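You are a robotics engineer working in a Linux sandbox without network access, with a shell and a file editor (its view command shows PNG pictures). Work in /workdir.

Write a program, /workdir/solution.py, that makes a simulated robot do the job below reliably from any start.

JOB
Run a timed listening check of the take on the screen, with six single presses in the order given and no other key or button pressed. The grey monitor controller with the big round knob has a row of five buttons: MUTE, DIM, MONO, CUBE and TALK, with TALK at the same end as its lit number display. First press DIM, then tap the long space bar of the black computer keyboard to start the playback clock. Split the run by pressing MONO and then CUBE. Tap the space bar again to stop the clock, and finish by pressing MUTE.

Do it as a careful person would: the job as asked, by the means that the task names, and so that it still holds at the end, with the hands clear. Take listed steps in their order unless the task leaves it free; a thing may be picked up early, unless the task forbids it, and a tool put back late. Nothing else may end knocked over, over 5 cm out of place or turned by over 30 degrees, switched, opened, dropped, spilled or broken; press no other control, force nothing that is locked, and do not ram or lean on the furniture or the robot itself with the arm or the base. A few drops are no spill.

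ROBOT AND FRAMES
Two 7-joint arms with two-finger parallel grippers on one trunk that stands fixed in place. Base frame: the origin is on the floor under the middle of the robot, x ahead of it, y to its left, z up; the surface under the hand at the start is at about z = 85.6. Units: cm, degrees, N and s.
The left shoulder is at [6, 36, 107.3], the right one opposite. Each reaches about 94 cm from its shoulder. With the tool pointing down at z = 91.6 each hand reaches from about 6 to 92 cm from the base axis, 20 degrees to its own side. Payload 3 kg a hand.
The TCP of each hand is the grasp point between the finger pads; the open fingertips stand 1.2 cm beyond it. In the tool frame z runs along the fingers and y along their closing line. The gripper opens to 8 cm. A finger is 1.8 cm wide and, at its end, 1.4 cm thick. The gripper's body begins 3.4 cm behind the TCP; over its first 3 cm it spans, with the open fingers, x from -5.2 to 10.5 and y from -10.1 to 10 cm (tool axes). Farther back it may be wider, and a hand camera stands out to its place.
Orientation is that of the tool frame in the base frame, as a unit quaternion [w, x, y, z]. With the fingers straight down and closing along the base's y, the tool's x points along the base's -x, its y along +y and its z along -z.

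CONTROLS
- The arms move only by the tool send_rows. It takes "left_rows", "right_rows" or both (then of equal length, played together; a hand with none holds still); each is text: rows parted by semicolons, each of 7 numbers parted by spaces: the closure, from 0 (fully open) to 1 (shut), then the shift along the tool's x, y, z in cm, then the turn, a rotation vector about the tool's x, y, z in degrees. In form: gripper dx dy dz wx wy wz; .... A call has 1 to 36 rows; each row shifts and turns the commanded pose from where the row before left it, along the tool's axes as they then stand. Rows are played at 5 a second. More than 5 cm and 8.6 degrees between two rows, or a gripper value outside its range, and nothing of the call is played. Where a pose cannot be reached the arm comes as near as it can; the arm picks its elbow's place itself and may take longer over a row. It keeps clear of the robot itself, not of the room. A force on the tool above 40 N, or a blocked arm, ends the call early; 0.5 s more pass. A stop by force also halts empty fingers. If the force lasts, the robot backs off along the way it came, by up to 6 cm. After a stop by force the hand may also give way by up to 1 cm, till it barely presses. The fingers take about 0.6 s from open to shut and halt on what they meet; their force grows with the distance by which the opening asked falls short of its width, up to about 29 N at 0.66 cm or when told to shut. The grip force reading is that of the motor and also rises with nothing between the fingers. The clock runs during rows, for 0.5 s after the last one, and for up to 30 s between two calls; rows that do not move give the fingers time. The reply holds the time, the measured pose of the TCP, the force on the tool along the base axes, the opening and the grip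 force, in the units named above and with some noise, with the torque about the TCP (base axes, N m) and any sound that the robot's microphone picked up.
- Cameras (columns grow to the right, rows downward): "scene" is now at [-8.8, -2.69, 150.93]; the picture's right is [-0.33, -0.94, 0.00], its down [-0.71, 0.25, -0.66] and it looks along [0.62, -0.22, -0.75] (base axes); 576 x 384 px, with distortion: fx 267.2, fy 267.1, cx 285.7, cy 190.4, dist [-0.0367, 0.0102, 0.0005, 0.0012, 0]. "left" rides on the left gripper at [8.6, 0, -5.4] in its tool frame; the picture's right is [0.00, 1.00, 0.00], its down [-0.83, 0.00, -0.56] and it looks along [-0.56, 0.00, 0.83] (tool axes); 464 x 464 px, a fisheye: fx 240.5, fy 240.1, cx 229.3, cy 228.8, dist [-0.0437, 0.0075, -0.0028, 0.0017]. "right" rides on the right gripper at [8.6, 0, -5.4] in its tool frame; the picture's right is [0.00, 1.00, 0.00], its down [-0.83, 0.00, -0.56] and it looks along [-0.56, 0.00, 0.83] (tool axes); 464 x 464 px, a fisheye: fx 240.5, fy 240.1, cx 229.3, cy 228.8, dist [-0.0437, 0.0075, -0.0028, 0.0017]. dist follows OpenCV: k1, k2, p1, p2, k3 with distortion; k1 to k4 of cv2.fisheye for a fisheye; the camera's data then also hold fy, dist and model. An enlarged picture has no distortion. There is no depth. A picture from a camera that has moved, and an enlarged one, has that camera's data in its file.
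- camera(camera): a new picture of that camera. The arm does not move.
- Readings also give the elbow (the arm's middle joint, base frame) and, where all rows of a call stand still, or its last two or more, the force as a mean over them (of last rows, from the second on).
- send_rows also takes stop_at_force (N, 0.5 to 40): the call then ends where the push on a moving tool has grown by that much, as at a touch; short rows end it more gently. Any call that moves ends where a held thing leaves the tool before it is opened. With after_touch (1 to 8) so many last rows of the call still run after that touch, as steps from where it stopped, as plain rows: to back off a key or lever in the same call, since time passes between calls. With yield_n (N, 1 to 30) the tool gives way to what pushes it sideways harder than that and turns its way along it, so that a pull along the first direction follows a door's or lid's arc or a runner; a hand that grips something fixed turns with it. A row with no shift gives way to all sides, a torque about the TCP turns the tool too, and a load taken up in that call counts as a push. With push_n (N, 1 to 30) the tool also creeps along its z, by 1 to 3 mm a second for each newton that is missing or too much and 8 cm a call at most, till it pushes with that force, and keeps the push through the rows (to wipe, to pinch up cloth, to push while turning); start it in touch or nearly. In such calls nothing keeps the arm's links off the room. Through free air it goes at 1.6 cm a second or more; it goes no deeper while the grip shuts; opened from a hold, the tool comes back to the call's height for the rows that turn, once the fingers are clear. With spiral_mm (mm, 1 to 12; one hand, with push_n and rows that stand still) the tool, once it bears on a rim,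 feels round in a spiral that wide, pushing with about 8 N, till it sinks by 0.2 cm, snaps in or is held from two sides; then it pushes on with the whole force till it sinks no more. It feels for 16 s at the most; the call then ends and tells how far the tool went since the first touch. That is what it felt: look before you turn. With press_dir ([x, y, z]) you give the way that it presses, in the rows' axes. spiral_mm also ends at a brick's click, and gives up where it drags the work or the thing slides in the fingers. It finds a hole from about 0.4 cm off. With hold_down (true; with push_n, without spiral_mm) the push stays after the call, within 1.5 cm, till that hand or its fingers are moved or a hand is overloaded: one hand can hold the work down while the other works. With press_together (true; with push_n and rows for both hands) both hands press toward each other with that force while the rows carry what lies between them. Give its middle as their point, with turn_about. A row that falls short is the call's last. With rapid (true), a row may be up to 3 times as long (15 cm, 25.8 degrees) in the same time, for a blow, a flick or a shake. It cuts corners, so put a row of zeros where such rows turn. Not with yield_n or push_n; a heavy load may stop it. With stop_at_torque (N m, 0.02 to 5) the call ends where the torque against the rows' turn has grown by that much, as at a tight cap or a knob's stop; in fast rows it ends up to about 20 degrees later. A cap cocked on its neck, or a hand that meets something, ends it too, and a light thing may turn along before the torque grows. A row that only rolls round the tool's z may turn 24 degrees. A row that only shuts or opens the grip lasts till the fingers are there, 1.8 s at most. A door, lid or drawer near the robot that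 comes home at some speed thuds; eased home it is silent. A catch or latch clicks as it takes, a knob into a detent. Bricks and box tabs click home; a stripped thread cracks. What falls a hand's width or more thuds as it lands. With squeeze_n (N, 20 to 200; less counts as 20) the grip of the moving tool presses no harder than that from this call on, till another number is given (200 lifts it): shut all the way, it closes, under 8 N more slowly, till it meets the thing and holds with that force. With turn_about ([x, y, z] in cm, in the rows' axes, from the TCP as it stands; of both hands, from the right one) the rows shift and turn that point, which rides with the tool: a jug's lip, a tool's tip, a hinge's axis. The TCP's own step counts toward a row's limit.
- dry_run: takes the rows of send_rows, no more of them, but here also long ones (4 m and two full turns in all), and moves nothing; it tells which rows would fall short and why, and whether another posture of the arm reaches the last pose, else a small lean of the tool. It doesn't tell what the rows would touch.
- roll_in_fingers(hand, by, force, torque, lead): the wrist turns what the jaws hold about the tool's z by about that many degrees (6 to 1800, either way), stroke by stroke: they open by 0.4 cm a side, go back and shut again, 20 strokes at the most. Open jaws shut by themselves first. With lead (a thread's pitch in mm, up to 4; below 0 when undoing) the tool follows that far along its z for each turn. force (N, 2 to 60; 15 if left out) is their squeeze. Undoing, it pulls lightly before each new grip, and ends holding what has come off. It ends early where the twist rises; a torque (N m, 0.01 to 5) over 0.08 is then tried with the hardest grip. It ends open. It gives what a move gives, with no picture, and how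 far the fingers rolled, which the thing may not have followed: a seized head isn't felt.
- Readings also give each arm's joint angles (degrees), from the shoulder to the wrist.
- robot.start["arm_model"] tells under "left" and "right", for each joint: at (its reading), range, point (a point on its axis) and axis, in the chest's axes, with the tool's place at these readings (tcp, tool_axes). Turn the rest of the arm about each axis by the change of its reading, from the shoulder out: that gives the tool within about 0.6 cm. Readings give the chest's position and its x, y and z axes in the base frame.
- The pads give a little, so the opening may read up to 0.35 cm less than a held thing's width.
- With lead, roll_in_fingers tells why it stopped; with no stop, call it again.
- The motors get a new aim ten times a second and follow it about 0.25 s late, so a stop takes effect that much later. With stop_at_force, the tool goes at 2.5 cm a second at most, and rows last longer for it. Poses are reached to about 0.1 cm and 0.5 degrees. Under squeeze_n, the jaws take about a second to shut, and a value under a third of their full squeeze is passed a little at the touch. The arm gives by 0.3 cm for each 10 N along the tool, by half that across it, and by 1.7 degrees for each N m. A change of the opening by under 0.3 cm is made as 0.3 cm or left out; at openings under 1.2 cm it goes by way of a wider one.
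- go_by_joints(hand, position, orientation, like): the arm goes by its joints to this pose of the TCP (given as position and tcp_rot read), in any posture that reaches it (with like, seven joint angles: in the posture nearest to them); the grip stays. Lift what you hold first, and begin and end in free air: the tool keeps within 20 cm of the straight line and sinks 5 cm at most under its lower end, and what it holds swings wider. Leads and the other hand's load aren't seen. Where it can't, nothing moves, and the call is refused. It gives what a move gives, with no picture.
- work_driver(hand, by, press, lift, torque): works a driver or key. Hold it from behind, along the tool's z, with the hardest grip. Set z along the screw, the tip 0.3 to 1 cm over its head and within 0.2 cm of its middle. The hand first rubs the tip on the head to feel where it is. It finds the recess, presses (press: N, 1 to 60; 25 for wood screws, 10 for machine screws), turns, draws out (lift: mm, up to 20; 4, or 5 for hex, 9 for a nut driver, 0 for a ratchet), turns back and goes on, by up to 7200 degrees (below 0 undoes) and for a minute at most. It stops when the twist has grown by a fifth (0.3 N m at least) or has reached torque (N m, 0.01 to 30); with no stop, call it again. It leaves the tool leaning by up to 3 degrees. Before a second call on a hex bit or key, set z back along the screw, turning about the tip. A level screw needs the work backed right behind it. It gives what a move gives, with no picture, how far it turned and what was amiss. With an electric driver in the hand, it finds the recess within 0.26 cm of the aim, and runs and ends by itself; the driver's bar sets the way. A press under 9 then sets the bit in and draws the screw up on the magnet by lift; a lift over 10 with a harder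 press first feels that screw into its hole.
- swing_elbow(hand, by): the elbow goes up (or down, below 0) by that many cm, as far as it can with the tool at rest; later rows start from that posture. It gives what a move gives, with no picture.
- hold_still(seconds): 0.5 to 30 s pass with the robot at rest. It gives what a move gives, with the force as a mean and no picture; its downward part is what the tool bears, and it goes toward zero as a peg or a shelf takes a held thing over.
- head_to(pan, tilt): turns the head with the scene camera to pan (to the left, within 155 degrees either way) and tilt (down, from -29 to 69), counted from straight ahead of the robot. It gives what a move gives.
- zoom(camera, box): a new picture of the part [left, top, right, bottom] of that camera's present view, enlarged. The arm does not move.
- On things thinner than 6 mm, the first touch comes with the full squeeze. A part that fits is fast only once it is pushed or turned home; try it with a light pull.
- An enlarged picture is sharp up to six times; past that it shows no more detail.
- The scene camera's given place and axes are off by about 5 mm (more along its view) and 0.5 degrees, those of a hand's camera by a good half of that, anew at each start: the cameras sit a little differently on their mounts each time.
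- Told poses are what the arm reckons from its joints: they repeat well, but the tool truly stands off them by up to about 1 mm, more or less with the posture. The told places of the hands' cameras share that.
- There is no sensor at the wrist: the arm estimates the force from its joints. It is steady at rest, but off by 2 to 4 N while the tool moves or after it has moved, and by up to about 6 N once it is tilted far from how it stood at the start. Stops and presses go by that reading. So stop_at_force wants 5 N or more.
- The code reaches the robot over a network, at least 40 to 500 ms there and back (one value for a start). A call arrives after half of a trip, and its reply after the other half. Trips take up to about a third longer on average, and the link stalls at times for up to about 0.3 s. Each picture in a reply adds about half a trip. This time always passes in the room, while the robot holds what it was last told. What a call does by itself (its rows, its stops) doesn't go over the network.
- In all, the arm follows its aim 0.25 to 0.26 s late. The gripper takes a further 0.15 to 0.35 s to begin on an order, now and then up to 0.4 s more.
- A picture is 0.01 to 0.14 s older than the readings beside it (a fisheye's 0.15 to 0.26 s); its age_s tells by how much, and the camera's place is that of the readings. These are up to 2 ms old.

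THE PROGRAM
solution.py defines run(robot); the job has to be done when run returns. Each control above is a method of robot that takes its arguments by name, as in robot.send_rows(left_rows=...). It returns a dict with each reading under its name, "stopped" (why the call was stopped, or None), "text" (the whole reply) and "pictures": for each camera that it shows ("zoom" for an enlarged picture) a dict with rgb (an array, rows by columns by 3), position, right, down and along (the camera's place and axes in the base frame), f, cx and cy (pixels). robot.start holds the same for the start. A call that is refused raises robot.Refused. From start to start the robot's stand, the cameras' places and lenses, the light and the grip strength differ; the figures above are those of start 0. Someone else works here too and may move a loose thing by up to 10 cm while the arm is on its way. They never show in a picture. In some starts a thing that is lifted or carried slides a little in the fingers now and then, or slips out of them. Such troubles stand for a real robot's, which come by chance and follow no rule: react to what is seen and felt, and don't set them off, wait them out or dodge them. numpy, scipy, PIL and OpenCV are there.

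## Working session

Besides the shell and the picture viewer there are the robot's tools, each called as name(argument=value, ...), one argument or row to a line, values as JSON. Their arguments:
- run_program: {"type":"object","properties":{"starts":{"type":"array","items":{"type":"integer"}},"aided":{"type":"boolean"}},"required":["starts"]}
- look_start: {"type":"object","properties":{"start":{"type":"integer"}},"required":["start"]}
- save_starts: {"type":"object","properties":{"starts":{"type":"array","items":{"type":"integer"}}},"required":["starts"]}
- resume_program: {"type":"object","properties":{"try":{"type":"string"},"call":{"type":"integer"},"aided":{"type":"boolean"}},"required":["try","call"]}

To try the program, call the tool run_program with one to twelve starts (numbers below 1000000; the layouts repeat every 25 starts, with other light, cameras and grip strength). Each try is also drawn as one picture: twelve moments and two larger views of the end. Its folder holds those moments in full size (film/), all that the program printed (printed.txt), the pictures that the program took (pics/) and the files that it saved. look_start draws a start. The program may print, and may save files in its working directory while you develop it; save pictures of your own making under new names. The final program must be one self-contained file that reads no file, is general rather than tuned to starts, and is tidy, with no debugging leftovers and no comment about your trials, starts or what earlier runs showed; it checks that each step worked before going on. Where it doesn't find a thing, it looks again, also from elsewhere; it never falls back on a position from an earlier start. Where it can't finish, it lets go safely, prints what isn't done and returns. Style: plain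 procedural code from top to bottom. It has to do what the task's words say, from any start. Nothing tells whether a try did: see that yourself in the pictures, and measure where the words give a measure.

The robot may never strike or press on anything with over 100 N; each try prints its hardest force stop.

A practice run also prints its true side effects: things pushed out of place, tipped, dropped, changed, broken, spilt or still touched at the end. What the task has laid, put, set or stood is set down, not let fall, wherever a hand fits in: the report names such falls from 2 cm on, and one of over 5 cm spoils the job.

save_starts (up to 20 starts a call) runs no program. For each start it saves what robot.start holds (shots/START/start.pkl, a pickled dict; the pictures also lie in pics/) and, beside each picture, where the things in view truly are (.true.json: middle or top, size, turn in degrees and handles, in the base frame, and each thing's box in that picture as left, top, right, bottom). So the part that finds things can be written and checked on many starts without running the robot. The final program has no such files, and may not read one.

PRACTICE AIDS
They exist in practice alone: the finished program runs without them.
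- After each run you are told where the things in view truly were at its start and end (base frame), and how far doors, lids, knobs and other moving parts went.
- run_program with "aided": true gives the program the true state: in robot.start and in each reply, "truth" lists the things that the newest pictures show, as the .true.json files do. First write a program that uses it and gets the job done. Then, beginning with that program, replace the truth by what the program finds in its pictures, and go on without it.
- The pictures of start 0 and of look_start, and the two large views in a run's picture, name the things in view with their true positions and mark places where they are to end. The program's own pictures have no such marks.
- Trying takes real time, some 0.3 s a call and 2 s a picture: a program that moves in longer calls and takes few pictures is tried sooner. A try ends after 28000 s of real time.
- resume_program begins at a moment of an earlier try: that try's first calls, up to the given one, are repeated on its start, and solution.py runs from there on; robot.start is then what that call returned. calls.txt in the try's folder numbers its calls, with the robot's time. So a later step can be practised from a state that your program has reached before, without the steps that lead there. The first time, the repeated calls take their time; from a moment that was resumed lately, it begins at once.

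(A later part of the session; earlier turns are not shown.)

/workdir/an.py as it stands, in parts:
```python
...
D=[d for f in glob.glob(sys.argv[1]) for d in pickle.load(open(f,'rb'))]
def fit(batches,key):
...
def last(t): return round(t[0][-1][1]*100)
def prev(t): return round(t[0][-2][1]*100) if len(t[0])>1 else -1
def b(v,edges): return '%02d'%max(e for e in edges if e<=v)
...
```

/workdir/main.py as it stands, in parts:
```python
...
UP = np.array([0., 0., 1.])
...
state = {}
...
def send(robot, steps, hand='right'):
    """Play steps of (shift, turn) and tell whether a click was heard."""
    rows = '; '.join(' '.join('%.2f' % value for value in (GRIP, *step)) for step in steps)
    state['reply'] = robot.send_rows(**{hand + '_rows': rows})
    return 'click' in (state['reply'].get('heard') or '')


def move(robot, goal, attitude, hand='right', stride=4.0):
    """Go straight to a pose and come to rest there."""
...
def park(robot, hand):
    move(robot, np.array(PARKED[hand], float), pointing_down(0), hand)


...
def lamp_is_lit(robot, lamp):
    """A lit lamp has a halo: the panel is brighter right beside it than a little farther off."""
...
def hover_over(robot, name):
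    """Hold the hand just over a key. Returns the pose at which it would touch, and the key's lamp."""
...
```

run_program(
  starts=[0,1,2,3,4,5,6,7],
  aided=true,
)

```text
start 0: the program ran to its end; ended at 4406 s after 5026 calls; force stops 0; side effects: none; picture: runs/031_start0/film.png
truly, at the start (base frame, cm): dim button middle [36.7, 6.3, 89.4], slid to -0.0 (shut 0.0, open 0.2); Space key middle [53.7, -24.0, 87.3], slid to -0.0 (shut 0.0, open 0.3); mono button middle [36.7, 3.9, 89.4], slid to -0.0 (shut 0.0, open 0.2); cube button middle [36.7, 1.5, 89.4], slid to -0.0 (shut 0.0, open 0.2); mute button middle [36.7, 8.7, 89.4], slid to -0.0 (shut 0.0, open 0.2); upper equaliser input knob middle [74.5, -15.5, 109.4], turned to 0.0 degrees (shut -135.0, open 135.0); power sequencer amp button middle [75.2, 20.6, 108.8], slid to -0.0 (shut 0.0, open 0.2); power sequencer valve button middle [75.2, 22.7, 108.8], slid to -0.0 (shut 0.0, open 0.2); upper equaliser gain knob middle [74.5, -23.7, 109.5], turned to -68.0 degrees (shut -135.0, open 135.0); power sequencer rack button middle [75.2, 24.8, 108.8], slid to -0.0 (shut 0.0, open 0.2); upper equaliser line button middle [75.2, -18.5, 108.8], slid to -0.0 (shut 0.0, open 0.2); upper equaliser phase button middle [75.2, -20.2, 108.8], slid to -0.0 (shut 0.0, open 0.2); power sequencer desk button middle [75.2, 26.9, 108.8], slid to -0.0 (shut 0.0, open 0.2); lower equaliser input knob middle [74.5, -15.5, 105.2], turned to -68.0 degrees (shut -135.0, open 135.0); lower equaliser gain knob middle [74.5, -23.7, 105.1], turned to 0.0 degrees (shut -135.0, open 135.0); upper equaliser low knob middle [74.5, -27.7, 109.4], turned to 0.0 degrees (shut -135.0, open 135.0)
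truly, at the end (base frame, cm): dim button middle [36.7, 6.3, 89.4], slid to -0.0 (shut 0.0, open 0.2); Space key middle [53.7, -24.0, 87.3], slid to -0.0 (shut 0.0, open 0.3); mono button middle [36.7, 3.9, 89.4], slid to -0.0 (shut 0.0, open 0.2); cube button middle [36.7, 1.5, 89.4], slid to -0.0 (shut 0.0, open 0.2); mute button middle [36.7, 8.7, 89.4], slid to -0.0 (shut 0.0, open 0.2); main volume knob middle [42.8, 4.3, 91.2], turned to -68.0 degrees (shut -135.0, open 135.0); talk button middle [36.7, -0.9, 89.4], slid to -0.0 (shut 0.0, open 0.2); monitor controller middle [42.1, 3.9, 88.5], turned -90.0 degrees; pick tin middle [42.5, 19.5, 86.7], turned -90.0 degrees; guitar pick middle [39.0, 46.7, 85.7], turned 10.0 degrees; front valve middle [60.5, 44.3, 94.7], turned -90.0 degrees; spare valve middle [51.3, 32.7, 91.7], turned -86.0 degrees; valve stand middle [51.5, 30.0, 87.0], turned -86.0 degrees; Ctrl key middle [53.4, -12.3, 87.3], slid to -0.0 (shut 0.0, open 0.3); Fn key middle [53.4, -14.6, 87.3], slid to -0.0 (shut 0.0, open 0.3); Shift key middle [55.3, -13.1, 87.3], slid to -0.0 (shut 0.0, open 0.3)
truly, parts that move: dim button slides from 0 (shut) to 2 (open) mm: -0 at the start, -0 to 2 on the way, -0 at the end; Space key slides from 0 (shut) to 3 (open) mm: -0 at the start, -0 to -0 on the way, -0 at the end; mono button slides from 0 (shut) to 2 (open) mm: -0 at the start, -0 to 2 on the way, -0 at the end; cube button slides from 0 (shut) to 2 (open) mm: -0 at the start, -0 to 2 on the way, -0 at the end; mute button slides from 0 (shut) to 2 (open) mm: -0 at the start, -0 to 2 on the way, -0 at the end; upper equaliser input knob turns from -135 (shut) to 135 (open) degrees: 0 at the start, 0 to 0 on the way, 0 at the end; power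 sequencer amp button slides from 0 (shut) to 2 (open) mm: -0 at the start, -0 to -0 on the way, -0 at the end; power sequencer valve button slides from 0 (shut) to 2 (open) mm: -0 at the start, -0 to -0 on the way, -0 at the end
{'e10 .2': 4, 'e10 .3': 6, 'e10 .4': 4, 'e4 .2': 1, 'e4 .3': 4} of 224

start 1: the program ran to its end; ended at 5233 s after 5053 calls; force stops 0; side effects: none; picture: runs/031_start1/film.png
truly, at the start (base frame, cm): dim button middle [41.7, 11.3, 89.4], slid to -0.0 (shut 0.0, open 0.2); Space key middle [58.7, -19.0, 87.3], slid to -0.0 (shut 0.0, open 0.3); mono button middle [41.7, 8.9, 89.4], slid to -0.0 (shut 0.0, open 0.2); cube button middle [41.7, 6.5, 89.4], slid to -0.0 (shut 0.0, open 0.2); mute button middle [41.7, 13.7, 89.4], slid to -0.0 (shut 0.0, open 0.2); upper equaliser input knob middle [79.5, -10.5, 109.4], turned to 0.0 degrees (shut -135.0, open 135.0); upper equaliser gain knob middle [79.5, -18.7, 109.5], turned to -68.0 degrees (shut -135.0, open 135.0); upper equaliser phase button middle [80.2, -15.2, 108.8], slid to -0.0 (shut 0.0, open 0.2); upper equaliser line button middle [80.2, -13.5, 108.8], slid to -0.0 (shut 0.0, open 0.2); upper equaliser low knob middle [79.5, -22.7, 109.4], turned to 0.0 degrees (shut -135.0, open 135.0); lower equaliser input knob middle [79.5, -10.5, 105.2], turned to -68.0 degrees (shut -135.0, open 135.0); lower equaliser gain knob middle [79.5, -18.7, 105.1], turned to 0.0 degrees (shut -135.0, open 135.0); lower equaliser phase button middle [80.2, -15.2, 104.6], slid to -0.0 (shut 0.0, open 0.2); lower equaliser low knob middle [79.5, -22.7, 105.1], turned to 68.0 degrees (shut -135.0, open 135.0); upper equaliser mid knob middle [79.5, -26.7, 109.4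], turned to 0.0 degrees (shut -135.0, open 135.0); main volume knob middle [47.9, 9.3, 91.2], turned to -68.0 degrees (shut -135.0, open 135.0)
truly, at the end (base frame, cm): dim button middle [41.7, 11.3, 89.4], slid to -0.0 (shut 0.0, open 0.2); Space key middle [58.7, -19.0, 87.3], slid to -0.0 (shut 0.0, open 0.3); mono button middle [41.7, 8.9, 89.4], slid to -0.0 (shut 0.0, open 0.2); cube button middle [41.7, 6.5, 89.4], slid to -0.0 (shut 0.0, open 0.2); mute button middle [41.7, 13.7, 89.4], slid to -0.0 (shut 0.0, open 0.2); main volume knob middle [47.8, 9.3, 91.2], turned to -68.0 degrees (shut -135.0, open 135.0); talk button middle [41.6, 4.1, 89.4], slid to -0.0 (shut 0.0, open 0.2); monitor controller middle [47.1, 8.9, 88.5], turned -90.0 degrees; pick tin middle [47.5, 24.5, 86.7], turned -90.0 degrees; guitar pick middle [44.0, 51.7, 85.7], turned 10.0 degrees; spare valve middle [56.3, 37.7, 91.7], turned -86.0 degrees; valve stand middle [56.5, 35.0, 87.0], turned -86.0 degrees; front valve middle [65.5, 49.3, 94.7], turned -90.0 degrees; Ctrl key middle [58.4, -7.3, 87.3], slid to -0.0 (shut 0.0, open 0.3); Fn key middle [58.4, -9.6, 87.3], slid to -0.0 (shut 0.0, open 0.3); Shift key middle [60.3, -8.1, 87.3], slid to -0.0 (shut 0.0, open 0.3)
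truly, parts that move: dim button slides from 0 (shut) to 2 (open) mm: -0 at the start, -0 to 2 on the way, -0 at the end; Space key slides from 0 (shut) to 3 (open) mm: -0 at the start, -0 to -0 on the way, -0 at the end; mono button slides from 0 (shut) to 2 (open) mm: -0 at the start, -0 to 2 on the way, -0 at the end; cube button slides from 0 (shut) to 2 (open) mm: -0 at the start, -0 to 2 on the way, -0 at the end; mute button slides from 0 (shut) to 2 (open) mm: -0 at the start, -0 to 2 on the way, -0 at the end; upper equaliser input knob turns from -135 (shut) to 135 (open) degrees: 0 at the start, 0 to 0 on the way, 0 at the end; upper equaliser gain knob turns from -135 (shut) to 135 (open) degrees: -68 at the start, -68 to -68 on the way, -68 at the end; upper equaliser phase button slides from 0 (shut) to 2 (open) mm: -0 at the start, -0 to -0 on the way, -0 at the end
{'e10 .2': 4, 'e10 .3': 5, 'e10 .4': 1, 'e4 .2': 5, 'e4 .3': 3} of 224

start 2: the program ran to its end; ended at 4640 s after 5088 calls; force stops 0; side effects: none; picture: runs/031_start2/film.png
truly, at the start (base frame, cm): dim button middle [36.7, 11.3, 89.4], slid to -0.0 (shut 0.0, open 0.2); Space key middle [53.7, -19.0, 87.3], slid to -0.0 (shut 0.0, open 0.3); mono button middle [36.7, 8.9, 89.4], slid to -0.0 (shut 0.0, open 0.2); cube button middle [36.7, 6.5, 89.4], slid to -0.0 (shut 0.0, open 0.2); mute button middle [36.7, 13.7, 89.4], slid to -0.0 (shut 0.0, open 0.2); power sequencer valve button middle [75.2, 27.8, 108.8], slid to -0.0 (shut 0.0, open 0.2); power sequencer rack button middle [75.2, 29.9, 108.8], slid to -0.0 (shut 0.0, open 0.2); power sequencer amp button middle [75.2, 25.7, 108.8], slid to -0.0 (shut 0.0, open 0.2); power sequencer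 desk button middle [75.2, 32.0, 108.8], slid to -0.0 (shut 0.0, open 0.2); power sequencer main button middle [75.2, 34.1, 108.8], slid to -0.0 (shut 0.0, open 0.2); audio interface pad button middle [75.2, 33.0, 105.7], slid to -0.0 (shut 0.0, open 0.2); audio interface tone button middle [75.2, 34.7, 105.7], slid to -0.0 (shut 0.0, open 0.2); audio interface meter button middle [75.2, 33.0, 103.8], slid to -0.0 (shut 0.0, open 0.2); audio interface link button middle [75.2, 34.7, 103.8], slid to -0.0 (shut 0.0, open 0.2); audio interface gain knob middle [74.5, 37.4, 105.0], turned to 0.0 degrees (shut -135.0, open 135.0); upper preamp trim knob middle [74.5, 34.0, 100.3], turned to 0.0 degrees (shut -135.0, open 135.0)
truly, at the end (base frame, cm): dim button middle [36.7, 11.3, 89.4], slid to -0.0 (shut 0.0, open 0.2); Space key middle [53.7, -19.0, 87.3], slid to -0.0 (shut 0.0, open 0.3); mono button middle [36.7, 8.9, 89.4], slid to -0.0 (shut 0.0, open 0.2); cube button middle [36.7, 6.5, 89.4], slid to -0.0 (shut 0.0, open 0.2); mute button middle [36.7, 13.7, 89.4], slid to -0.0 (shut 0.0, open 0.2); main volume knob middle [42.8, 9.3, 91.2], turned to -68.0 degrees (shut -135.0, open 135.0); talk button middle [36.6, 4.1, 89.4], slid to -0.0 (shut 0.0, open 0.2); monitor controller middle [42.1, 8.9, 88.5], turned -90.0 degrees; pick tin middle [42.5, 24.5, 86.7], turned -90.0 degrees; spare valve middle [51.3, 37.7, 91.7], turned -86.0 degrees; guitar pick middle [39.0, 51.7, 85.7], turned 10.0 degrees; front valve middle [60.5, 49.3, 94.7], turned -90.0 degrees; valve stand middle [51.5, 35.0, 87.0], turned -86.0 degrees; Ctrl key middle [53.4, -7.2, 87.3], slid to -0.0 (shut 0.0, open 0.3); Fn key middle [53.4, -9.6, 87.3], slid to -0.0 (shut 0.0, open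 0.3); valve amplifier volume knob middle [62.5, 44.7, 88.4], turned to -135.0 degrees (shut -135.0, open 135.0)
truly, parts that move: dim button slides from 0 (shut) to 2 (open) mm: -0 at the start, -0 to 2 on the way, -0 at the end; Space key slides from 0 (shut) to 3 (open) mm: -0 at the start, -0 to -0 on the way, -0 at the end; mono button slides from 0 (shut) to 2 (open) mm: -0 at the start, -0 to 2 on the way, -0 at the end; cube button slides from 0 (shut) to 2 (open) mm: -0 at the start, -0 to 2 on the way, -0 at the end; mute button slides from 0 (shut) to 2 (open) mm: -0 at the start, -0 to 2 on the way, -0 at the end; power sequencer valve button slides from 0 (shut) to 2 (open) mm: -0 at the start, -0 to -0 on the way, -0 at the end; power sequencer rack button slides from 0 (shut) to 2 (open) mm: -0 at the start, -0 to -0 on the way, -0 at the end; power sequencer amp button slides from 0 (shut) to 2 (open) mm: -0 at the start, -0 to -0 on the way, -0 at the end
{'e10 .2': 2, 'e10 .3': 4, 'e10 .4': 1, 'e4 .2': 3, 'e4 .3': 4} of 224

start 3: the program ran to its end; ended at 4764 s after 5058 calls; force stops 0; side effects: none; picture: runs/031_start3/film.png
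truly, at the start (base frame, cm): dim button middle [36.7, 6.3, 89.4], slid to -0.0 (shut 0.0, open 0.2); Space key middle [53.7, -24.0, 87.3], slid to -0.0 (shut 0.0, open 0.3); mono button middle [36.7, 3.9, 89.4], slid to -0.0 (shut 0.0, open 0.2); cube button middle [36.7, 1.5, 89.4], slid to -0.0 (shut 0.0, open 0.2); mute button middle [36.7, 8.7, 89.4], slid to -0.0 (shut 0.0, open 0.2); power sequencer rack button middle [75.2, 24.8, 108.8], slid to -0.0 (shut 0.0, open 0.2); power sequencer desk button middle [75.2, 26.9, 108.8], slid to -0.0 (shut 0.0, open 0.2); power sequencer valve button middle [75.2, 22.7, 108.8], slid to -0.0 (shut 0.0, open 0.2); power sequencer main button middle [75.2, 29.0, 108.8], slid to -0.0 (shut 0.0, open 0.2); audio interface pad button middle [75.2, 27.9, 105.7], slid to -0.0 (shut 0.0, open 0.2); power sequencer amp button middle [75.2, 20.6, 108.8], slid to -0.0 (shut 0.0, open 0.2); audio interface tone button middle [75.2, 29.6, 105.7], slid to -0.0 (shut 0.0, open 0.2); audio interface meter button middle [75.2, 27.9, 103.8], slid to -0.0 (shut 0.0, open 0.2); audio interface link button middle [75.2, 29.6, 103.8], slid to -0.0 (shut 0.0, open 0.2); audio interface gain knob middle [74.5, 32.4, 105.0], turned to 0.0 degrees (shut -135.0, open 135.0); upper preamp trim knob middle [74.5, 29.0, 100.3], turned to 0.0 degrees (shut -135.0, open 135.0)
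truly, at the end (base frame, cm): dim button middle [36.7, 6.3, 89.4], slid to -0.0 (shut 0.0, open 0.2); Space key middle [53.7, -24.0, 87.3], slid to -0.0 (shut 0.0, open 0.3); mono button middle [36.7, 3.9, 89.4], slid to -0.0 (shut 0.0, open 0.2); cube button middle [36.7, 1.5, 89.4], slid to -0.0 (shut 0.0, open 0.2); mute button middle [36.7, 8.7, 89.4], slid to -0.0 (shut 0.0, open 0.2); main volume knob middle [42.8, 4.3, 91.2], turned to -68.0 degrees (shut -135.0, open 135.0); talk button middle [36.6, -0.9, 89.4], slid to -0.0 (shut 0.0, open 0.2); monitor controller middle [42.1, 3.9, 88.5], turned -90.0 degrees; pick tin middle [42.5, 19.5, 86.7], turned -90.0 degrees; guitar pick middle [39.0, 46.7, 85.7], turned 10.0 degrees; front valve middle [60.5, 44.3, 94.7], turned -90.0 degrees; spare valve middle [51.3, 32.7, 91.7], turned -86.0 degrees; valve stand middle [51.5, 30.0, 87.0], turned -86.0 degrees; Ctrl key middle [53.4, -12.3, 87.3], slid to -0.0 (shut 0.0, open 0.3); valve amplifier middle [65.0, 47.1, 92.1], turned -90.0 degrees; Fn key middle [53.4, -14.6, 87.3], slid to -0.0 (shut 0.0, open 0.3)
truly, parts that move: dim button slides from 0 (shut) to 2 (open) mm: -0 at the start, -0 to 2 on the way, -0 at the end; Space key slides from 0 (shut) to 3 (open) mm: -0 at the start, -0 to -0 on the way, -0 at the end; mono button slides from 0 (shut) to 2 (open) mm: -0 at the start, -0 to 2 on the way, -0 at the end; cube button slides from 0 (shut) to 2 (open) mm: -0 at the start, -0 to 2 on the way, -0 at the end; mute button slides from 0 (shut) to 2 (open) mm: -0 at the start, -0 to 2 on the way, -0 at the end; power sequencer rack button slides from 0 (shut) to 2 (open) mm: -0 at the start, -0 to -0 on the way, -0 at the end; power sequencer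 desk button slides from 0 (shut) to 2 (open) mm: -0 at the start, -0 to -0 on the way, -0 at the end; power sequencer valve button slides from 0 (shut) to 2 (open) mm: -0 at the start, -0 to -0 on the way, -0 at the end
{'e10 .2': 5, 'e10 .3': 5, 'e10 .4': 7, 'e4 .2': 3, 'e4 .3': 1} of 224

start 4: the program ran to its end; ended at 4586 s after 5066 calls; force stops 0; side effects: none; picture: runs/031_start4/film.png
truly, at the start (base frame, cm): dim button middle [41.7, 11.3, 89.4], slid to -0.0 (shut 0.0, open 0.2); Space key middle [58.7, -19.0, 87.3], slid to -0.0 (shut 0.0, open 0.3); mono button middle [41.7, 8.9, 89.4], slid to -0.0 (shut 0.0, open 0.2); cube button middle [41.7, 6.5, 89.4], slid to -0.0 (shut 0.0, open 0.2); mute button middle [41.7, 13.7, 89.4], slid to -0.0 (shut 0.0, open 0.2); spare valve middle [56.3, 37.7, 91.7], turned -86.0 degrees; valve stand middle [56.5, 35.0, 87.0], turned -86.0 degrees; power sequencer desk button middle [80.2, 31.9, 108.8], slid to -0.0 (shut 0.0, open 0.2); power sequencer rack button middle [80.2, 29.8, 108.8], slid to -0.0 (shut 0.0, open 0.2); power sequencer main button middle [80.2, 34.0, 108.8], slid to -0.0 (shut 0.0, open 0.2); power sequencer valve button middle [80.2, 27.7, 108.8], slid to -0.0 (shut 0.0, open 0.2); audio interface pad button middle [80.2, 32.9, 105.7], slid to -0.0 (shut 0.0, open 0.2); power sequencer amp button middle [80.2, 25.6, 108.8], slid to -0.0 (shut 0.0, open 0.2); audio interface tone button middle [80.2, 34.6, 105.7], slid to -0.0 (shut 0.0, open 0.2); audio interface gain knob middle [79.5, 37.4, 105.0], turned to 0.0 degrees (shut -135.0, open 135.0); audio interface meter button middle [80.2, 32.9, 103.8], slid to -0.0 (shut 0.0, open 0.2)
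truly, at the end (base frame, cm): dim button middle [41.7, 11.3, 89.4], slid to -0.0 (shut 0.0, open 0.2); Space key middle [58.7, -19.0, 87.3], slid to -0.0 (shut 0.0, open 0.3); mono button middle [41.7, 8.9, 89.4], slid to -0.0 (shut 0.0, open 0.2); cube button middle [41.7, 6.5, 89.4], slid to -0.0 (shut 0.0, open 0.2); mute button middle [41.7, 13.7, 89.4], slid to -0.0 (shut 0.0, open 0.2); main volume knob middle [47.8, 9.3, 91.2], turned to -68.0 degrees (shut -135.0, open 135.0); talk button middle [41.7, 4.1, 89.4], slid to -0.0 (shut 0.0, open 0.2); monitor controller middle [47.1, 8.9, 88.5], turned -90.0 degrees; pick tin middle [47.5, 24.5, 86.7], turned -90.0 degrees; guitar pick middle [44.0, 51.7, 85.7], turned 10.0 degrees; spare valve middle [56.3, 37.7, 91.7], turned -86.0 degrees; valve stand middle [56.5, 35.0, 87.0], turned -86.0 degrees; front valve middle [65.5, 49.3, 94.7], turned -90.0 degrees; Ctrl key middle [58.4, -7.3, 87.3], slid to -0.0 (shut 0.0, open 0.3); Fn key middle [58.4, -9.6, 87.3], slid to -0.0 (shut 0.0, open 0.3); Shift key middle [60.3, -8.1, 87.3], slid to -0.0 (shut 0.0, open 0.3)
truly, parts that move: dim button slides from 0 (shut) to 2 (open) mm: -0 at the start, -0 to 2 on the way, -0 at the end; Space key slides from 0 (shut) to 3 (open) mm: -0 at the start, -0 to -0 on the way, -0 at the end; mono button slides from 0 (shut) to 2 (open) mm: -0 at the start, -0 to 2 on the way, -0 at the end; cube button slides from 0 (shut) to 2 (open) mm: -0 at the start, -0 to 2 on the way, -0 at the end; mute button slides from 0 (shut) to 2 (open) mm: -0 at the start, -0 to 2 on the way, -0 at the end; power sequencer desk button slides from 0 (shut) to 2 (open) mm: -0 at the start, -0 to -0 on the way, -0 at the end; power sequencer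 rack button slides from 0 (shut) to 2 (open) mm: -0 at the start, -0 to -0 on the way, -0 at the end; power sequencer main button slides from 0 (shut) to 2 (open) mm: -0 at the start, -0 to -0 on the way, -0 at the end
{'e10 .2': 1, 'e10 .3': 7, 'e10 .4': 4, 'e4 .2': 1, 'e4 .3': 4} of 224

start 5: the program ran to its end; ended at 5061 s after 5087 calls; force stops 1, the hardest at 40 N; side effects: none; picture: runs/031_start5/film.png
truly, at the start (base frame, cm): dim button middle [36.7, 11.3, 89.4], slid to -0.0 (shut 0.0, open 0.2); Space key middle [53.7, -19.0, 87.3], slid to -0.0 (shut 0.0, open 0.3); mono button middle [36.7, 8.9, 89.4], slid to -0.0 (shut 0.0, open 0.2); cube button middle [36.7, 6.5, 89.4], slid to -0.0 (shut 0.0, open 0.2); mute button middle [36.7, 13.7, 89.4], slid to -0.0 (shut 0.0, open 0.2); upper equaliser low knob middle [74.5, -22.7, 109.4], turned to 0.0 degrees (shut -135.0, open 135.0); upper equaliser mid knob middle [74.5, -26.7, 109.4], turned to 0.0 degrees (shut -135.0, open 135.0); upper equaliser gain knob middle [74.5, -18.7, 109.5], turned to -68.0 degrees (shut -135.0, open 135.0); lower equaliser low knob middle [74.5, -22.7, 105.1], turned to 68.0 degrees (shut -135.0, open 135.0); lower equaliser mid knob middle [74.5, -26.7, 105.1], turned to 0.0 degrees (shut -135.0, open 135.0); lower equaliser gain knob middle [74.5, -18.7, 105.1], turned to 0.0 degrees (shut -135.0, open 135.0); upper equaliser high knob middle [74.5, -30.7, 109.4], turned to 0.0 degrees (shut -135.0, open 135.0); lower equaliser high knob middle [74.5, -30.7, 105.2], turned to -68.0 degrees (shut -135.0, open 135.0); upper equaliser phase button middle [75.2, -15.2, 108.8], slid to -0.0 (shut 0.0, open 0.2); compressor link button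 middle [75.2, -23.8, 100.6], slid to -0.0 (shut 0.0, open 0.2); left compressor output knob middle [74.5, -19.8, 100.6], turned to 40.0 degrees (shut -135.0, open 135.0)
truly, at the end (base frame, cm): dim button middle [36.7, 11.3, 89.4], slid to -0.0 (shut 0.0, open 0.2); Space key middle [53.7, -19.0, 87.3], slid to -0.0 (shut 0.0, open 0.3); mono button middle [36.7, 8.9, 89.4], slid to -0.0 (shut 0.0, open 0.2); cube button middle [36.7, 6.5, 89.4], slid to -0.0 (shut 0.0, open 0.2); mute button middle [36.7, 13.7, 89.4], slid to -0.0 (shut 0.0, open 0.2); main volume knob middle [42.8, 9.3, 91.2], turned to -68.0 degrees (shut -135.0, open 135.0); talk button middle [36.6, 4.1, 89.4], slid to -0.0 (shut 0.0, open 0.2); monitor controller middle [42.1, 8.9, 88.5], turned -90.0 degrees; pick tin middle [42.5, 24.5, 86.7], turned -90.0 degrees; spare valve middle [51.3, 37.7, 91.7], turned -86.0 degrees; guitar pick middle [39.0, 51.7, 85.7], turned 10.0 degrees; front valve middle [60.5, 49.3, 94.7], turned -90.0 degrees; valve stand middle [51.5, 35.0, 87.0], turned -86.0 degrees; Ctrl key middle [53.4, -7.3, 87.3], slid to -0.0 (shut 0.0, open 0.3); valve amplifier volume knob middle [62.5, 44.7, 88.4], turned to -135.0 degrees (shut -135.0, open 135.0); Fn key middle [53.4, -9.6, 87.3], slid to -0.0 (shut 0.0, open 0.3)
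truly, parts that move: dim button slides from 0 (shut) to 2 (open) mm: -0 at the start, -0 to 2 on the way, -0 at the end; Space key slides from 0 (shut) to 3 (open) mm: -0 at the start, -0 to -0 on the way, -0 at the end; mono button slides from 0 (shut) to 2 (open) mm: -0 at the start, -0 to 2 on the way, -0 at the end; cube button slides from 0 (shut) to 2 (open) mm: -0 at the start, -0 to 2 on the way, -0 at the end; mute button slides from 0 (shut) to 2 (open) mm: -0 at the start, -0 to 2 on the way, -0 at the end; upper equaliser low knob turns from -135 (shut) to 135 (open) degrees: 0 at the start, 0 to 0 on the way, 0 at the end; upper equaliser mid knob turns from -135 (shut) to 135 (open) degrees: 0 at the start, 0 to 0 on the way, 0 at the end; upper equaliser gain knob turns from -135 (shut) to 135 (open) degrees: -68 at the start, -68 to -68 on the way, -68 at the end
{'e10 .2': 0, 'e10 .3': 4, 'e10 .4': 3, 'e4 .2': 2, 'e4 .3': 2} of 224

start 6: the program ran to its end; ended at 5041 s after 5025 calls; force stops 0; side effects: none; picture: runs/031_start6/film.png
truly, at the start (base frame, cm): dim button middle [36.7, 6.3, 89.4], slid to -0.0 (shut 0.0, open 0.2); Space key middle [53.7, -24.0, 87.3], slid to -0.0 (shut 0.0, open 0.3); mono button middle [36.7, 3.9, 89.4], slid to -0.0 (shut 0.0, open 0.2); cube button middle [36.7, 1.5, 89.4], slid to -0.0 (shut 0.0, open 0.2); mute button middle [36.7, 8.7, 89.4], slid to -0.0 (shut 0.0, open 0.2); power sequencer main button middle [75.2, 29.1, 108.8], slid to -0.0 (shut 0.0, open 0.2); power sequencer desk button middle [75.2, 27.0, 108.8], slid to -0.0 (shut 0.0, open 0.2); power sequencer rack button middle [75.2, 24.9, 108.8], slid to -0.0 (shut 0.0, open 0.2); power sequencer valve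 button middle [75.2, 22.8, 108.8], slid to -0.0 (shut 0.0, open 0.2); audio interface pad button middle [75.2, 28.0, 105.7], slid to -0.0 (shut 0.0, open 0.2); audio interface tone button middle [75.2, 29.7, 105.7], slid to -0.0 (shut 0.0, open 0.2); audio interface gain knob middle [74.5, 32.4, 105.0], turned to 0.0 degrees (shut -135.0, open 135.0); power sequencer amp button middle [75.2, 20.6, 108.8], slid to -0.0 (shut 0.0, open 0.2); audio interface meter button middle [75.2, 28.0, 103.8], slid to -0.0 (shut 0.0, open 0.2); audio interface link button middle [75.2, 29.7, 103.8], slid to -0.0 (shut 0.0, open 0.2); upper equaliser gain knob middle [74.5, -23.7, 109.5], turned to -68.0 degrees (shut -135.0, open 135.0)
truly, at the end (base frame, cm): dim button middle [36.7, 6.3, 89.4], slid to -0.0 (shut 0.0, open 0.2); Space key middle [53.7, -24.0, 87.3], slid to -0.0 (shut 0.0, open 0.3); mono button middle [36.7, 3.9, 89.4], slid to -0.0 (shut 0.0, open 0.2); cube button middle [36.7, 1.5, 89.4], slid to -0.0 (shut 0.0, open 0.2); mute button middle [36.7, 8.7, 89.4], slid to -0.0 (shut 0.0, open 0.2); main volume knob middle [42.8, 4.3, 91.2], turned to -68.0 degrees (shut -135.0, open 135.0); talk button middle [36.6, -0.9, 89.4], slid to -0.0 (shut 0.0, open 0.2); monitor controller middle [42.1, 3.9, 88.5], turned -90.0 degrees; pick tin middle [42.5, 19.5, 86.7], turned -90.0 degrees; guitar pick middle [39.0, 46.7, 85.7], turned 10.0 degrees; front valve middle [60.5, 44.3, 94.7], turned -90.0 degrees; spare valve middle [51.3, 32.7, 91.7], turned -86.0 degrees; valve stand middle [51.5, 30.0, 87.0], turned -86.0 degrees; Ctrl key middle [53.4, -12.2, 87.3], slid to -0.0 (shut 0.0, open 0.3); valve amplifier middle [65.0, 47.1, 92.1], turned -90.0 degrees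; Fn key middle [53.4, -14.6, 87.3], slid to -0.0 (shut 0.0, open 0.3)
truly, parts that move: dim button slides from 0 (shut) to 2 (open) mm: -0 at the start, -0 to 2 on the way, -0 at the end; Space key slides from 0 (shut) to 3 (open) mm: -0 at the start, -0 to -0 on the way, -0 at the end; mono button slides from 0 (shut) to 2 (open) mm: -0 at the start, -0 to 2 on the way, -0 at the end; cube button slides from 0 (shut) to 2 (open) mm: -0 at the start, -0 to 2 on the way, -0 at the end; mute button slides from 0 (shut) to 2 (open) mm: -0 at the start, -0 to 2 on the way, -0 at the end; power sequencer main button slides from 0 (shut) to 2 (open) mm: -0 at the start, -0 to -0 on the way, -0 at the end; power sequencer desk button slides from 0 (shut) to 2 (open) mm: -0 at the start, -0 to -0 on the way, -0 at the end; power sequencer rack button slides from 0 (shut) to 2 (open) mm: -0 at the start, -0 to -0 on the way, -0 at the end
{'e10 .2': 2, 'e10 .3': 4, 'e10 .4': 7, 'e4 .2': 4, 'e4 .3': 1} of 224

start 7: the program ran to its end; ended at 5959 s after 5071 calls; force stops 0; side effects: none; picture: runs/031_start7/film.png
truly, at the start (base frame, cm): dim button middle [41.7, 11.3, 89.4], slid to -0.0 (shut 0.0, open 0.2); Space key middle [58.7, -19.0, 87.3], slid to -0.0 (shut 0.0, open 0.3); mono button middle [41.7, 8.9, 89.4], slid to -0.0 (shut 0.0, open 0.2); cube button middle [41.7, 6.5, 89.4], slid to -0.0 (shut 0.0, open 0.2); mute button middle [41.7, 13.7, 89.4], slid to -0.0 (shut 0.0, open 0.2); spare valve middle [56.3, 37.7, 91.7], turned -86.0 degrees; power sequencer desk button middle [80.2, 31.9, 108.8], slid to -0.0 (shut 0.0, open 0.2); power sequencer rack button middle [80.2, 29.8, 108.8], slid to -0.0 (shut 0.0, open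 0.2); power sequencer main button middle [80.2, 34.0, 108.8], slid to -0.0 (shut 0.0, open 0.2); power sequencer valve button middle [80.2, 27.7, 108.8], slid to -0.0 (shut 0.0, open 0.2); audio interface pad button middle [80.2, 32.9, 105.7], slid to -0.0 (shut 0.0, open 0.2); audio interface tone button middle [80.2, 34.6, 105.7], slid to -0.0 (shut 0.0, open 0.2); valve stand middle [56.5, 35.0, 87.0], turned -86.0 degrees; audio interface gain knob middle [79.5, 37.4, 105.0], turned to 0.0 degrees (shut -135.0, open 135.0); power sequencer amp button middle [80.2, 25.6, 108.8], slid to -0.0 (shut 0.0, open 0.2); audio interface meter button middle [80.2, 32.9, 103.8], slid to -0.0 (shut 0.0, open 0.2)
truly, at the end (base frame, cm): dim button middle [41.7, 11.3, 89.4], slid to -0.0 (shut 0.0, open 0.2); Space key middle [58.7, -19.0, 87.3], slid to -0.0 (shut 0.0, open 0.3); mono button middle [41.7, 8.9, 89.4], slid to -0.0 (shut 0.0, open 0.2); cube button middle [41.6, 6.5, 89.4], slid to -0.0 (shut 0.0, open 0.2); mute button middle [41.7, 13.7, 89.4], slid to -0.0 (shut 0.0, open 0.2); main volume knob middle [47.8, 9.3, 91.2], turned to -68.0 degrees (shut -135.0, open 135.0); talk button middle [41.6, 4.1, 89.4], slid to -0.0 (shut 0.0, open 0.2); monitor controller middle [47.1, 8.9, 88.5], turned -90.0 degrees; pick tin middle [47.5, 24.5, 86.7], turned -90.0 degrees; guitar pick middle [44.0, 51.7, 85.7], turned 10.0 degrees; spare valve middle [56.3, 37.7, 91.7], turned -86.0 degrees; valve stand middle [56.5, 35.0, 87.0], turned -86.0 degrees; front valve middle [65.5, 49.3, 94.7], turned -90.0 degrees; Ctrl key middle [58.4, -7.3, 87.3], slid to -0.0 (shut 0.0, open 0.3); Fn key middle [58.4, -9.6, 87.3], slid to -0.0 (shut 0.0, open 0.3); Shift key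 middle [60.3, -8.1, 87.3], slid to -0.0 (shut 0.0, open 0.3)
truly, parts that move: dim button slides from 0 (shut) to 2 (open) mm: -0 at the start, -0 to 2 on the way, -0 at the end; Space key slides from 0 (shut) to 3 (open) mm: -0 at the start, -0 to -0 on the way, -0 at the end; mono button slides from 0 (shut) to 2 (open) mm: -0 at the start, -0 to 2 on the way, -0 at the end; cube button slides from 0 (shut) to 2 (open) mm: -0 at the start, -0 to 2 on the way, -0 at the end; mute button slides from 0 (shut) to 2 (open) mm: -0 at the start, -0 to 2 on the way, -0 at the end; power sequencer desk button slides from 0 (shut) to 2 (open) mm: -0 at the start, -0 to -0 on the way, -0 at the end; power sequencer rack button slides from 0 (shut) to 2 (open) mm: -0 at the start, -0 to -0 on the way, -0 at the end; power sequencer main button slides from 0 (shut) to 2 (open) mm: -0 at the start, -0 to -0 on the way, -0 at the end
{'e10 .2': 8, 'e10 .3': 6, 'e10 .4': 5, 'e4 .2': 3, 'e4 .3': 2} of 224
```

```bash
cd /workdir && cat > an3.py <<'E'
import sys
sys.argv=['x','runs/031_start*/big.pkl']
from an import *
for lab in dict.fromkeys(d[0] for d in D):
    B=[d for d in D if d[0]==lab]
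    print(lab,len(B)*7,sum(not d[2] for d in B),'unclicked',sum(not t[0][-1][2] for d in B for t in d[3]),'late',sum(t[1] for d in B for t in d[3]))
    fit(B,lambda t:('free' if prev(t)<=0 else 'touch',b(last(t),[0,7,10,13,16])))
print('all')
fit(D,lambda t:b(last(t),[0,4,7,9,11,13,15,16,18,20]))
fit(D,lambda t:b(prev(t),[-1,0,1,3,5,7]))
for n in ['DIM','MONO','CUBE','MUTE']:
    print(n,sum(not d[2] for d in D if d[1]==n))
for d in D[:2]+D[17:18]:
    for t in d[3]: print([(round(a,2),round(b_,3),c) for a,b_,c in t[0]],t[1])
E
python an3.py
```

```text
e10 .2 1792 26 unclicked 0 late 0
  ('free', '00') n=74 0.0% | ('free', '07') n=381 1.5% | ('free', '10') n=369 0.3% | ('free', '13') n=231 0.0% | ('free', '16') n=75 0.2% | ('touch', '10') n=1 0.0% | ('touch', '13') n=58 4.4% | ('touch', '16') n=603 3.2%
e10 .3 1792 41 unclicked 0 late 0
  ('free', '00') n=78 8.4% | ('free', '07') n=103 3.6% | ('free', '10') n=186 0.0% | ('free', '13') n=217 8.0% | ('free', '16') n=868 0.0% | ('touch', '13') n=1 49.0% | ('touch', '16') n=339 5.8%
e10 .4 1792 32 unclicked 0 late 0
  ('free', '00') n=150 0.0% | ('free', '07') n=144 0.0% | ('free', '10') n=158 0.0% | ('free', '13') n=114 0.6% | ('free', '16') n=871 3.1% | ('touch', '16') n=355 2.5%
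e4 .2 1792 22 unclicked 0 late 0
  ('free', '00') n=113 6.8% | ('free', '07') n=378 0.8% | ('free', '10') n=366 1.5% | ('free', '13') n=241 1.2% | ('free', '16') n=89 0.2% | ('touch', '10') n=1 0.0% | ('touch', '13') n=79 0.0% | ('touch', '16') n=525 0.9%
e4 .3 1792 21 unclicked 0 late 0
  ('free', '00') n=122 2.5% | ('free', '07') n=105 0.7% | ('free', '10') n=167 4.4% | ('free', '13') n=225 5.2% | ('free', '16') n=868 0.0% | ('touch', '16') n=305 0.0%
all
  00 n=101 0.0% | 04 n=436 2.9% | 07 n=721 0.0% | 09 n=780 3.0% | 11 n=858 0.4% | 13 n=797 2.4% | 15 n=369 3.9% | 16 n=740 2.2% | 18 n=812 0.7% | 20 n=3346 1.9%
  00 n=6693 1.6% | 01 n=843 4.5% | 03 n=734 1.3% | 05 n=530 0.1% | 07 n=160 0.0%
DIM 38
MONO 38
CUBE 29
MUTE 37
[(-0.38, -0.0, False), (-0.13, -0.0, False), (-0.01, 0.0, False), (0.14, 0.14, True)] False
[(-0.19, -0.0, False), (0.01, 0.01, False), (0.13, 0.13, True)] False
[(-0.24, -0.0, False), (-0.03, -0.0, False), (0.11, 0.1, True)] False
[(-0.3, -0.0, False), (-0.1, -0.0, False), (0.04, 0.04, False), (0.2, 0.2, True)] False
[(-0.29, -0.0, False), (-0.06, -0.0, False), (0.08, 0.09, True)] False
[(-0.32, -0.0, False), (-0.14, -0.0, False), (0.01, 0.01, False), (0.13, 0.14, True)] False
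[(-0.31, -0.0, False), (-0.1, -0.0, False), (0.04, 0.03, False), (0.18, 0.16, True)] False
[(-0.26, -0.0, False), (-0.05, -0.0, False), (0.08, 0.08, True)] False
[(-0.17, -0.0, False), (-0.03, -0.0, False), (0.15, 0.15, True)] False
[(-0.28, -0.0, False), (-0.12, -0.0, False), (0.02, 0.02, False), (0.2, 0.18, True)] False
[(-0.25, -0.0, False), (-0.07, -0.0, False), (0.08, 0.08, True)] False
[(-0.2, -0.0, False), (0.01, -0.0, False), (0.13, 0.12, True)] False
[(-0.21, -0.0, False), (-0.02, -0.0, False), (0.14, 0.12, True)] False
[(-0.4, -0.0, False), (-0.14, -0.0, False), (0.02, 0.01, False), (0.15, 0.15, True)] False
[(-0.25, -0.0, False), (0.11, 0.1, True)] False
[(-0.21, -0.0, False), (0.12, 0.13, True)] False
[(-0.33, -0.0, False), (0.02, 0.02, False), (0.25, 0.2, True)] False
[(-0.52, -0.0, False), (-0.1, -0.0, False), (0.21, 0.2, True)] False
[(-0.44, -0.0, False), (-0.02, -0.0, False), (0.25, 0.2, True)] False
[(-0.35, -0.0, False), (0.03, 0.03, False), (0.23, 0.2, True)] False
[(-0.3, -0.0, False), (0.01, 0.0, False), (0.24, 0.2, True)] False
```

```bash
cd /workdir && cat dev_silent.py | head -40; cat > dev_when.py <<'E'

import pickle
def run(robot):
    state.clear()
    state.update(reply=robot.start, mount_error=np.zeros(6))
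    park(robot, 'left')
    rng = np.random.default_rng(int(robot.start['left_position'][0] * 100))
    data = []
    Z = lambda d: (0, 0, d, 0, 0, 0)
    for name in ['DIM', 'MONO', 'CUBE', 'MUTE']:
        touch, R, lamp = hover_over(robot, name)
        now = lambda: [t['now'] for t in state['reply']['truth'] if t['name'] == name.lower() + ' button'][0]
        was = lamp_is_lit(robot, lamp)
        zero = None
        for rep in range(REPS):
            off = rng.uniform(-1, 1, 3) * [.12, .15, .05]
            size = [.1, .2, .3][rng.integers(3)]
            release = ['fast', 'slow'][rng.integers(2)]
            h = 0.3 if zero is None else 0.15 - zero + rng.uniform(0, size - 0.1)
            click = move(robot, touch + off + h * UP, R, stride=0.6)
            tr = []
            for k in range(9):
                tr.append((float(touch[2] - state['reply']['right_position'][2]), now(), state['reply'].get('heard')))
                if click: break
                click = send(robot, [Z(size)])
            if zero is None: zero = tr[-1][0] - tr[-1][1]
            held = lamp_is_lit(robot, lamp)
            late = send(robot, [Z(-1.0)] if release == 'fast' else [Z(-.1)] * 5 + [Z(-.5)])
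            after = lamp_is_lit(robot, lamp)
            data.append(dict(name=name, size=size, release=release, tr=tr, late=late, states=(was, held, after), off=off))
            was = after
        pickle.dump(data, open('when.pkl', 'wb'))
    send(robot, [(0, 0, -3, 0, 0, 0)] * 5)
    import collections
    print(collections.Counter((int(d['states'][0] != d['states'][1]), int(d['states'][1] != d['states'][2])) for d in data))
REPS = 3
E
cat main.py dev_when.py > solution.py
```

```text
import pickle
def halo(robot, lamp):
    picture = remounted(close_up(robot, lamp, 0.6), state['mount_error'])
    view = flat_view(picture, lamp, np.eye(3), (0.7, 0.7), 100)
    red, green = view[..., 0], cv2.GaussianBlur(view[..., 1], (0, 0), 1.5)
    middle = np.unravel_index(cv2.GaussianBlur(green[45:-45, 45:-45], (0, 0), 6).argmax(), green[45:-45, 45:-45].shape)
    middle = tuple(np.add(middle, 45))
    _, blobs = cv2.connectedComponents((green > 0.6 * np.median(green) + 0.4 * green[middle]).astype(np.uint8))
    distance = cv2.distanceTransform((blobs != blobs[middle]).astype(np.uint8), cv2.DIST_L2, 3)
    near, far = red[(distance > 2) & (distance < 6)], red[(distance > 15) & (distance < 22)]
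    return float(np.median(near) / np.median(far))

def run(robot):
    state.clear()
    state.update(reply=robot.start, mount_error=np.zeros(6))
    park(robot, 'left')
    rng = np.random.default_rng(int(robot.start['left_position'][0] * 100))
    data = []
    for name in ['DIM', 'MONO', 'CUBE', 'MUTE']:
        touch, attitude, lamp = hover_over(robot, name)
        now = lambda: [t['now'] for t in state['reply']['truth'] if t['name'] == name.lower() + ' button'][0]
        zero = None
        for rep in range(60):
            off = rng.uniform(-1, 1, 3) * [.12, .15, .05]
            R = attitude @ turn('x', rng.uniform(-1, 1))
            tr = []
            click = move(robot, touch + off + (0.3 if zero is None else 0.2 - zero) * UP, R, stride=0.6)
            for k in range(9):
                p, Q = pose(state['reply'])
                depth = float(touch[2] + (attitude @ (0, -2.78, 1.2))[2] - (p + Q @ (0, -2.78, 1.2))[2] + 0.18 * (p[0] - touch[0]))
                h = halo(robot, lamp) if zero is None or click or now() > 0 or depth > zero - 0.05 else None
                tr.append((depth, now(), click, h, state['reply']['right_wrist_force'][2], state['reply']['stopped']))
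                if click: break
                click = send(robot, [(0, 0, 0.1, 0, 0, 0)])
            if zero is None: zero = tr[-1][0] - tr[-1][1]
            late = send(robot, [(0, 0, -1.25, 0, 0, 0)])
            data.append((name, tr, late, halo(robot, lamp)))
        pickle.dump(data, open('big.pkl', 'wb'))
    send(robot, [(0, 0, -3, 0, 0, 0)] * 5)
```

run_program(
  starts=[0],
  aided=true,
)

```text
start 0: the program ran to its end; ended at 89 s after 104 calls; force stops 0; side effects: none; picture: runs/032_start0/film.png
truly, at the start (base frame, cm): dim button middle [36.7, 6.3, 89.4], slid to -0.0 (shut 0.0, open 0.2); Space key middle [53.7, -24.0, 87.3], slid to -0.0 (shut 0.0, open 0.3); mono button middle [36.7, 3.9, 89.4], slid to -0.0 (shut 0.0, open 0.2); cube button middle [36.7, 1.5, 89.4], slid to -0.0 (shut 0.0, open 0.2); mute button middle [36.7, 8.7, 89.4], slid to -0.0 (shut 0.0, open 0.2); upper equaliser input knob middle [74.5, -15.5, 109.4], turned to 0.0 degrees (shut -135.0, open 135.0); power sequencer amp button middle [75.2, 20.6, 108.8], slid to -0.0 (shut 0.0, open 0.2); power sequencer valve button middle [75.2, 22.7, 108.8], slid to -0.0 (shut 0.0, open 0.2); upper equaliser gain knob middle [74.5, -23.7, 109.5], turned to -68.0 degrees (shut -135.0, open 135.0); power sequencer rack button middle [75.2, 24.8, 108.8], slid to -0.0 (shut 0.0, open 0.2); upper equaliser line button middle [75.2, -18.5, 108.8], slid to -0.0 (shut 0.0, open 0.2); upper equaliser phase button middle [75.2, -20.2, 108.8], slid to -0.0 (shut 0.0, open 0.2); power sequencer desk button middle [75.2, 26.9, 108.8], slid to -0.0 (shut 0.0, open 0.2); lower equaliser input knob middle [74.5, -15.5, 105.2], turned to -68.0 degrees (shut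 -135.0, open 135.0); lower equaliser gain knob middle [74.5, -23.7, 105.1], turned to 0.0 degrees (shut -135.0, open 135.0); upper equaliser low knob middle [74.5, -27.7, 109.4], turned to 0.0 degrees (shut -135.0, open 135.0)
truly, at the end (base frame, cm): dim button middle [36.7, 6.3, 89.4], slid to -0.0 (shut 0.0, open 0.2); Space key middle [53.7, -24.0, 87.3], slid to -0.0 (shut 0.0, open 0.3); mono button middle [36.7, 3.9, 89.4], slid to -0.0 (shut 0.0, open 0.2); cube button middle [36.7, 1.5, 89.4], slid to -0.0 (shut 0.0, open 0.2); mute button middle [36.7, 8.7, 89.4], slid to -0.0 (shut 0.0, open 0.2); main volume knob middle [42.8, 4.3, 91.2], turned to -68.0 degrees (shut -135.0, open 135.0); talk button middle [36.7, -0.9, 89.4], slid to -0.0 (shut 0.0, open 0.2); monitor controller middle [42.1, 3.9, 88.5], turned -90.0 degrees; pick tin middle [42.5, 19.5, 86.7], turned -90.0 degrees; guitar pick middle [39.0, 46.7, 85.7], turned 10.0 degrees; front valve middle [60.5, 44.3, 94.7], turned -90.0 degrees; spare valve middle [51.3, 32.7, 91.7], turned -86.0 degrees; valve stand middle [51.5, 30.0, 87.0], turned -86.0 degrees; Ctrl key middle [53.4, -12.3, 87.3], slid to -0.0 (shut 0.0, open 0.3); Fn key middle [53.4, -14.6, 87.3], slid to -0.0 (shut 0.0, open 0.3); Shift key middle [55.3, -13.1, 87.3], slid to -0.0 (shut 0.0, open 0.3)
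truly, parts that move: dim button slides from 0 (shut) to 2 (open) mm: -0 at the start, -0 to 1.7 on the way, -0 at the end; Space key slides from 0 (shut) to 3 (open) mm: -0 at the start, -0 to -0 on the way, -0 at the end; mono button slides from 0 (shut) to 2 (open) mm: -0 at the start, -0 to 1.5 on the way, -0 at the end; cube button slides from 0 (shut) to 2 (open) mm: -0 at the start, -0 to 2 on the way, -0 at the end; mute button slides from 0 (shut) to 2 (open) mm: -0 at the start, -0 to 2 on the way, -0 at the end; upper equaliser input knob turns from -135 (shut) to 135 (open) degrees: 0 at the start, 0 to 0 on the way, 0 at the end; power sequencer amp button slides from 0 (shut) to 2 (open) mm: -0 at the start, -0 to -0 on the way, -0 at the end; power sequencer valve button slides from 0 (shut) to 2 (open) mm: -0 at the start, -0 to -0 on the way, -0 at the end
Counter({(1, 0): 12})
```

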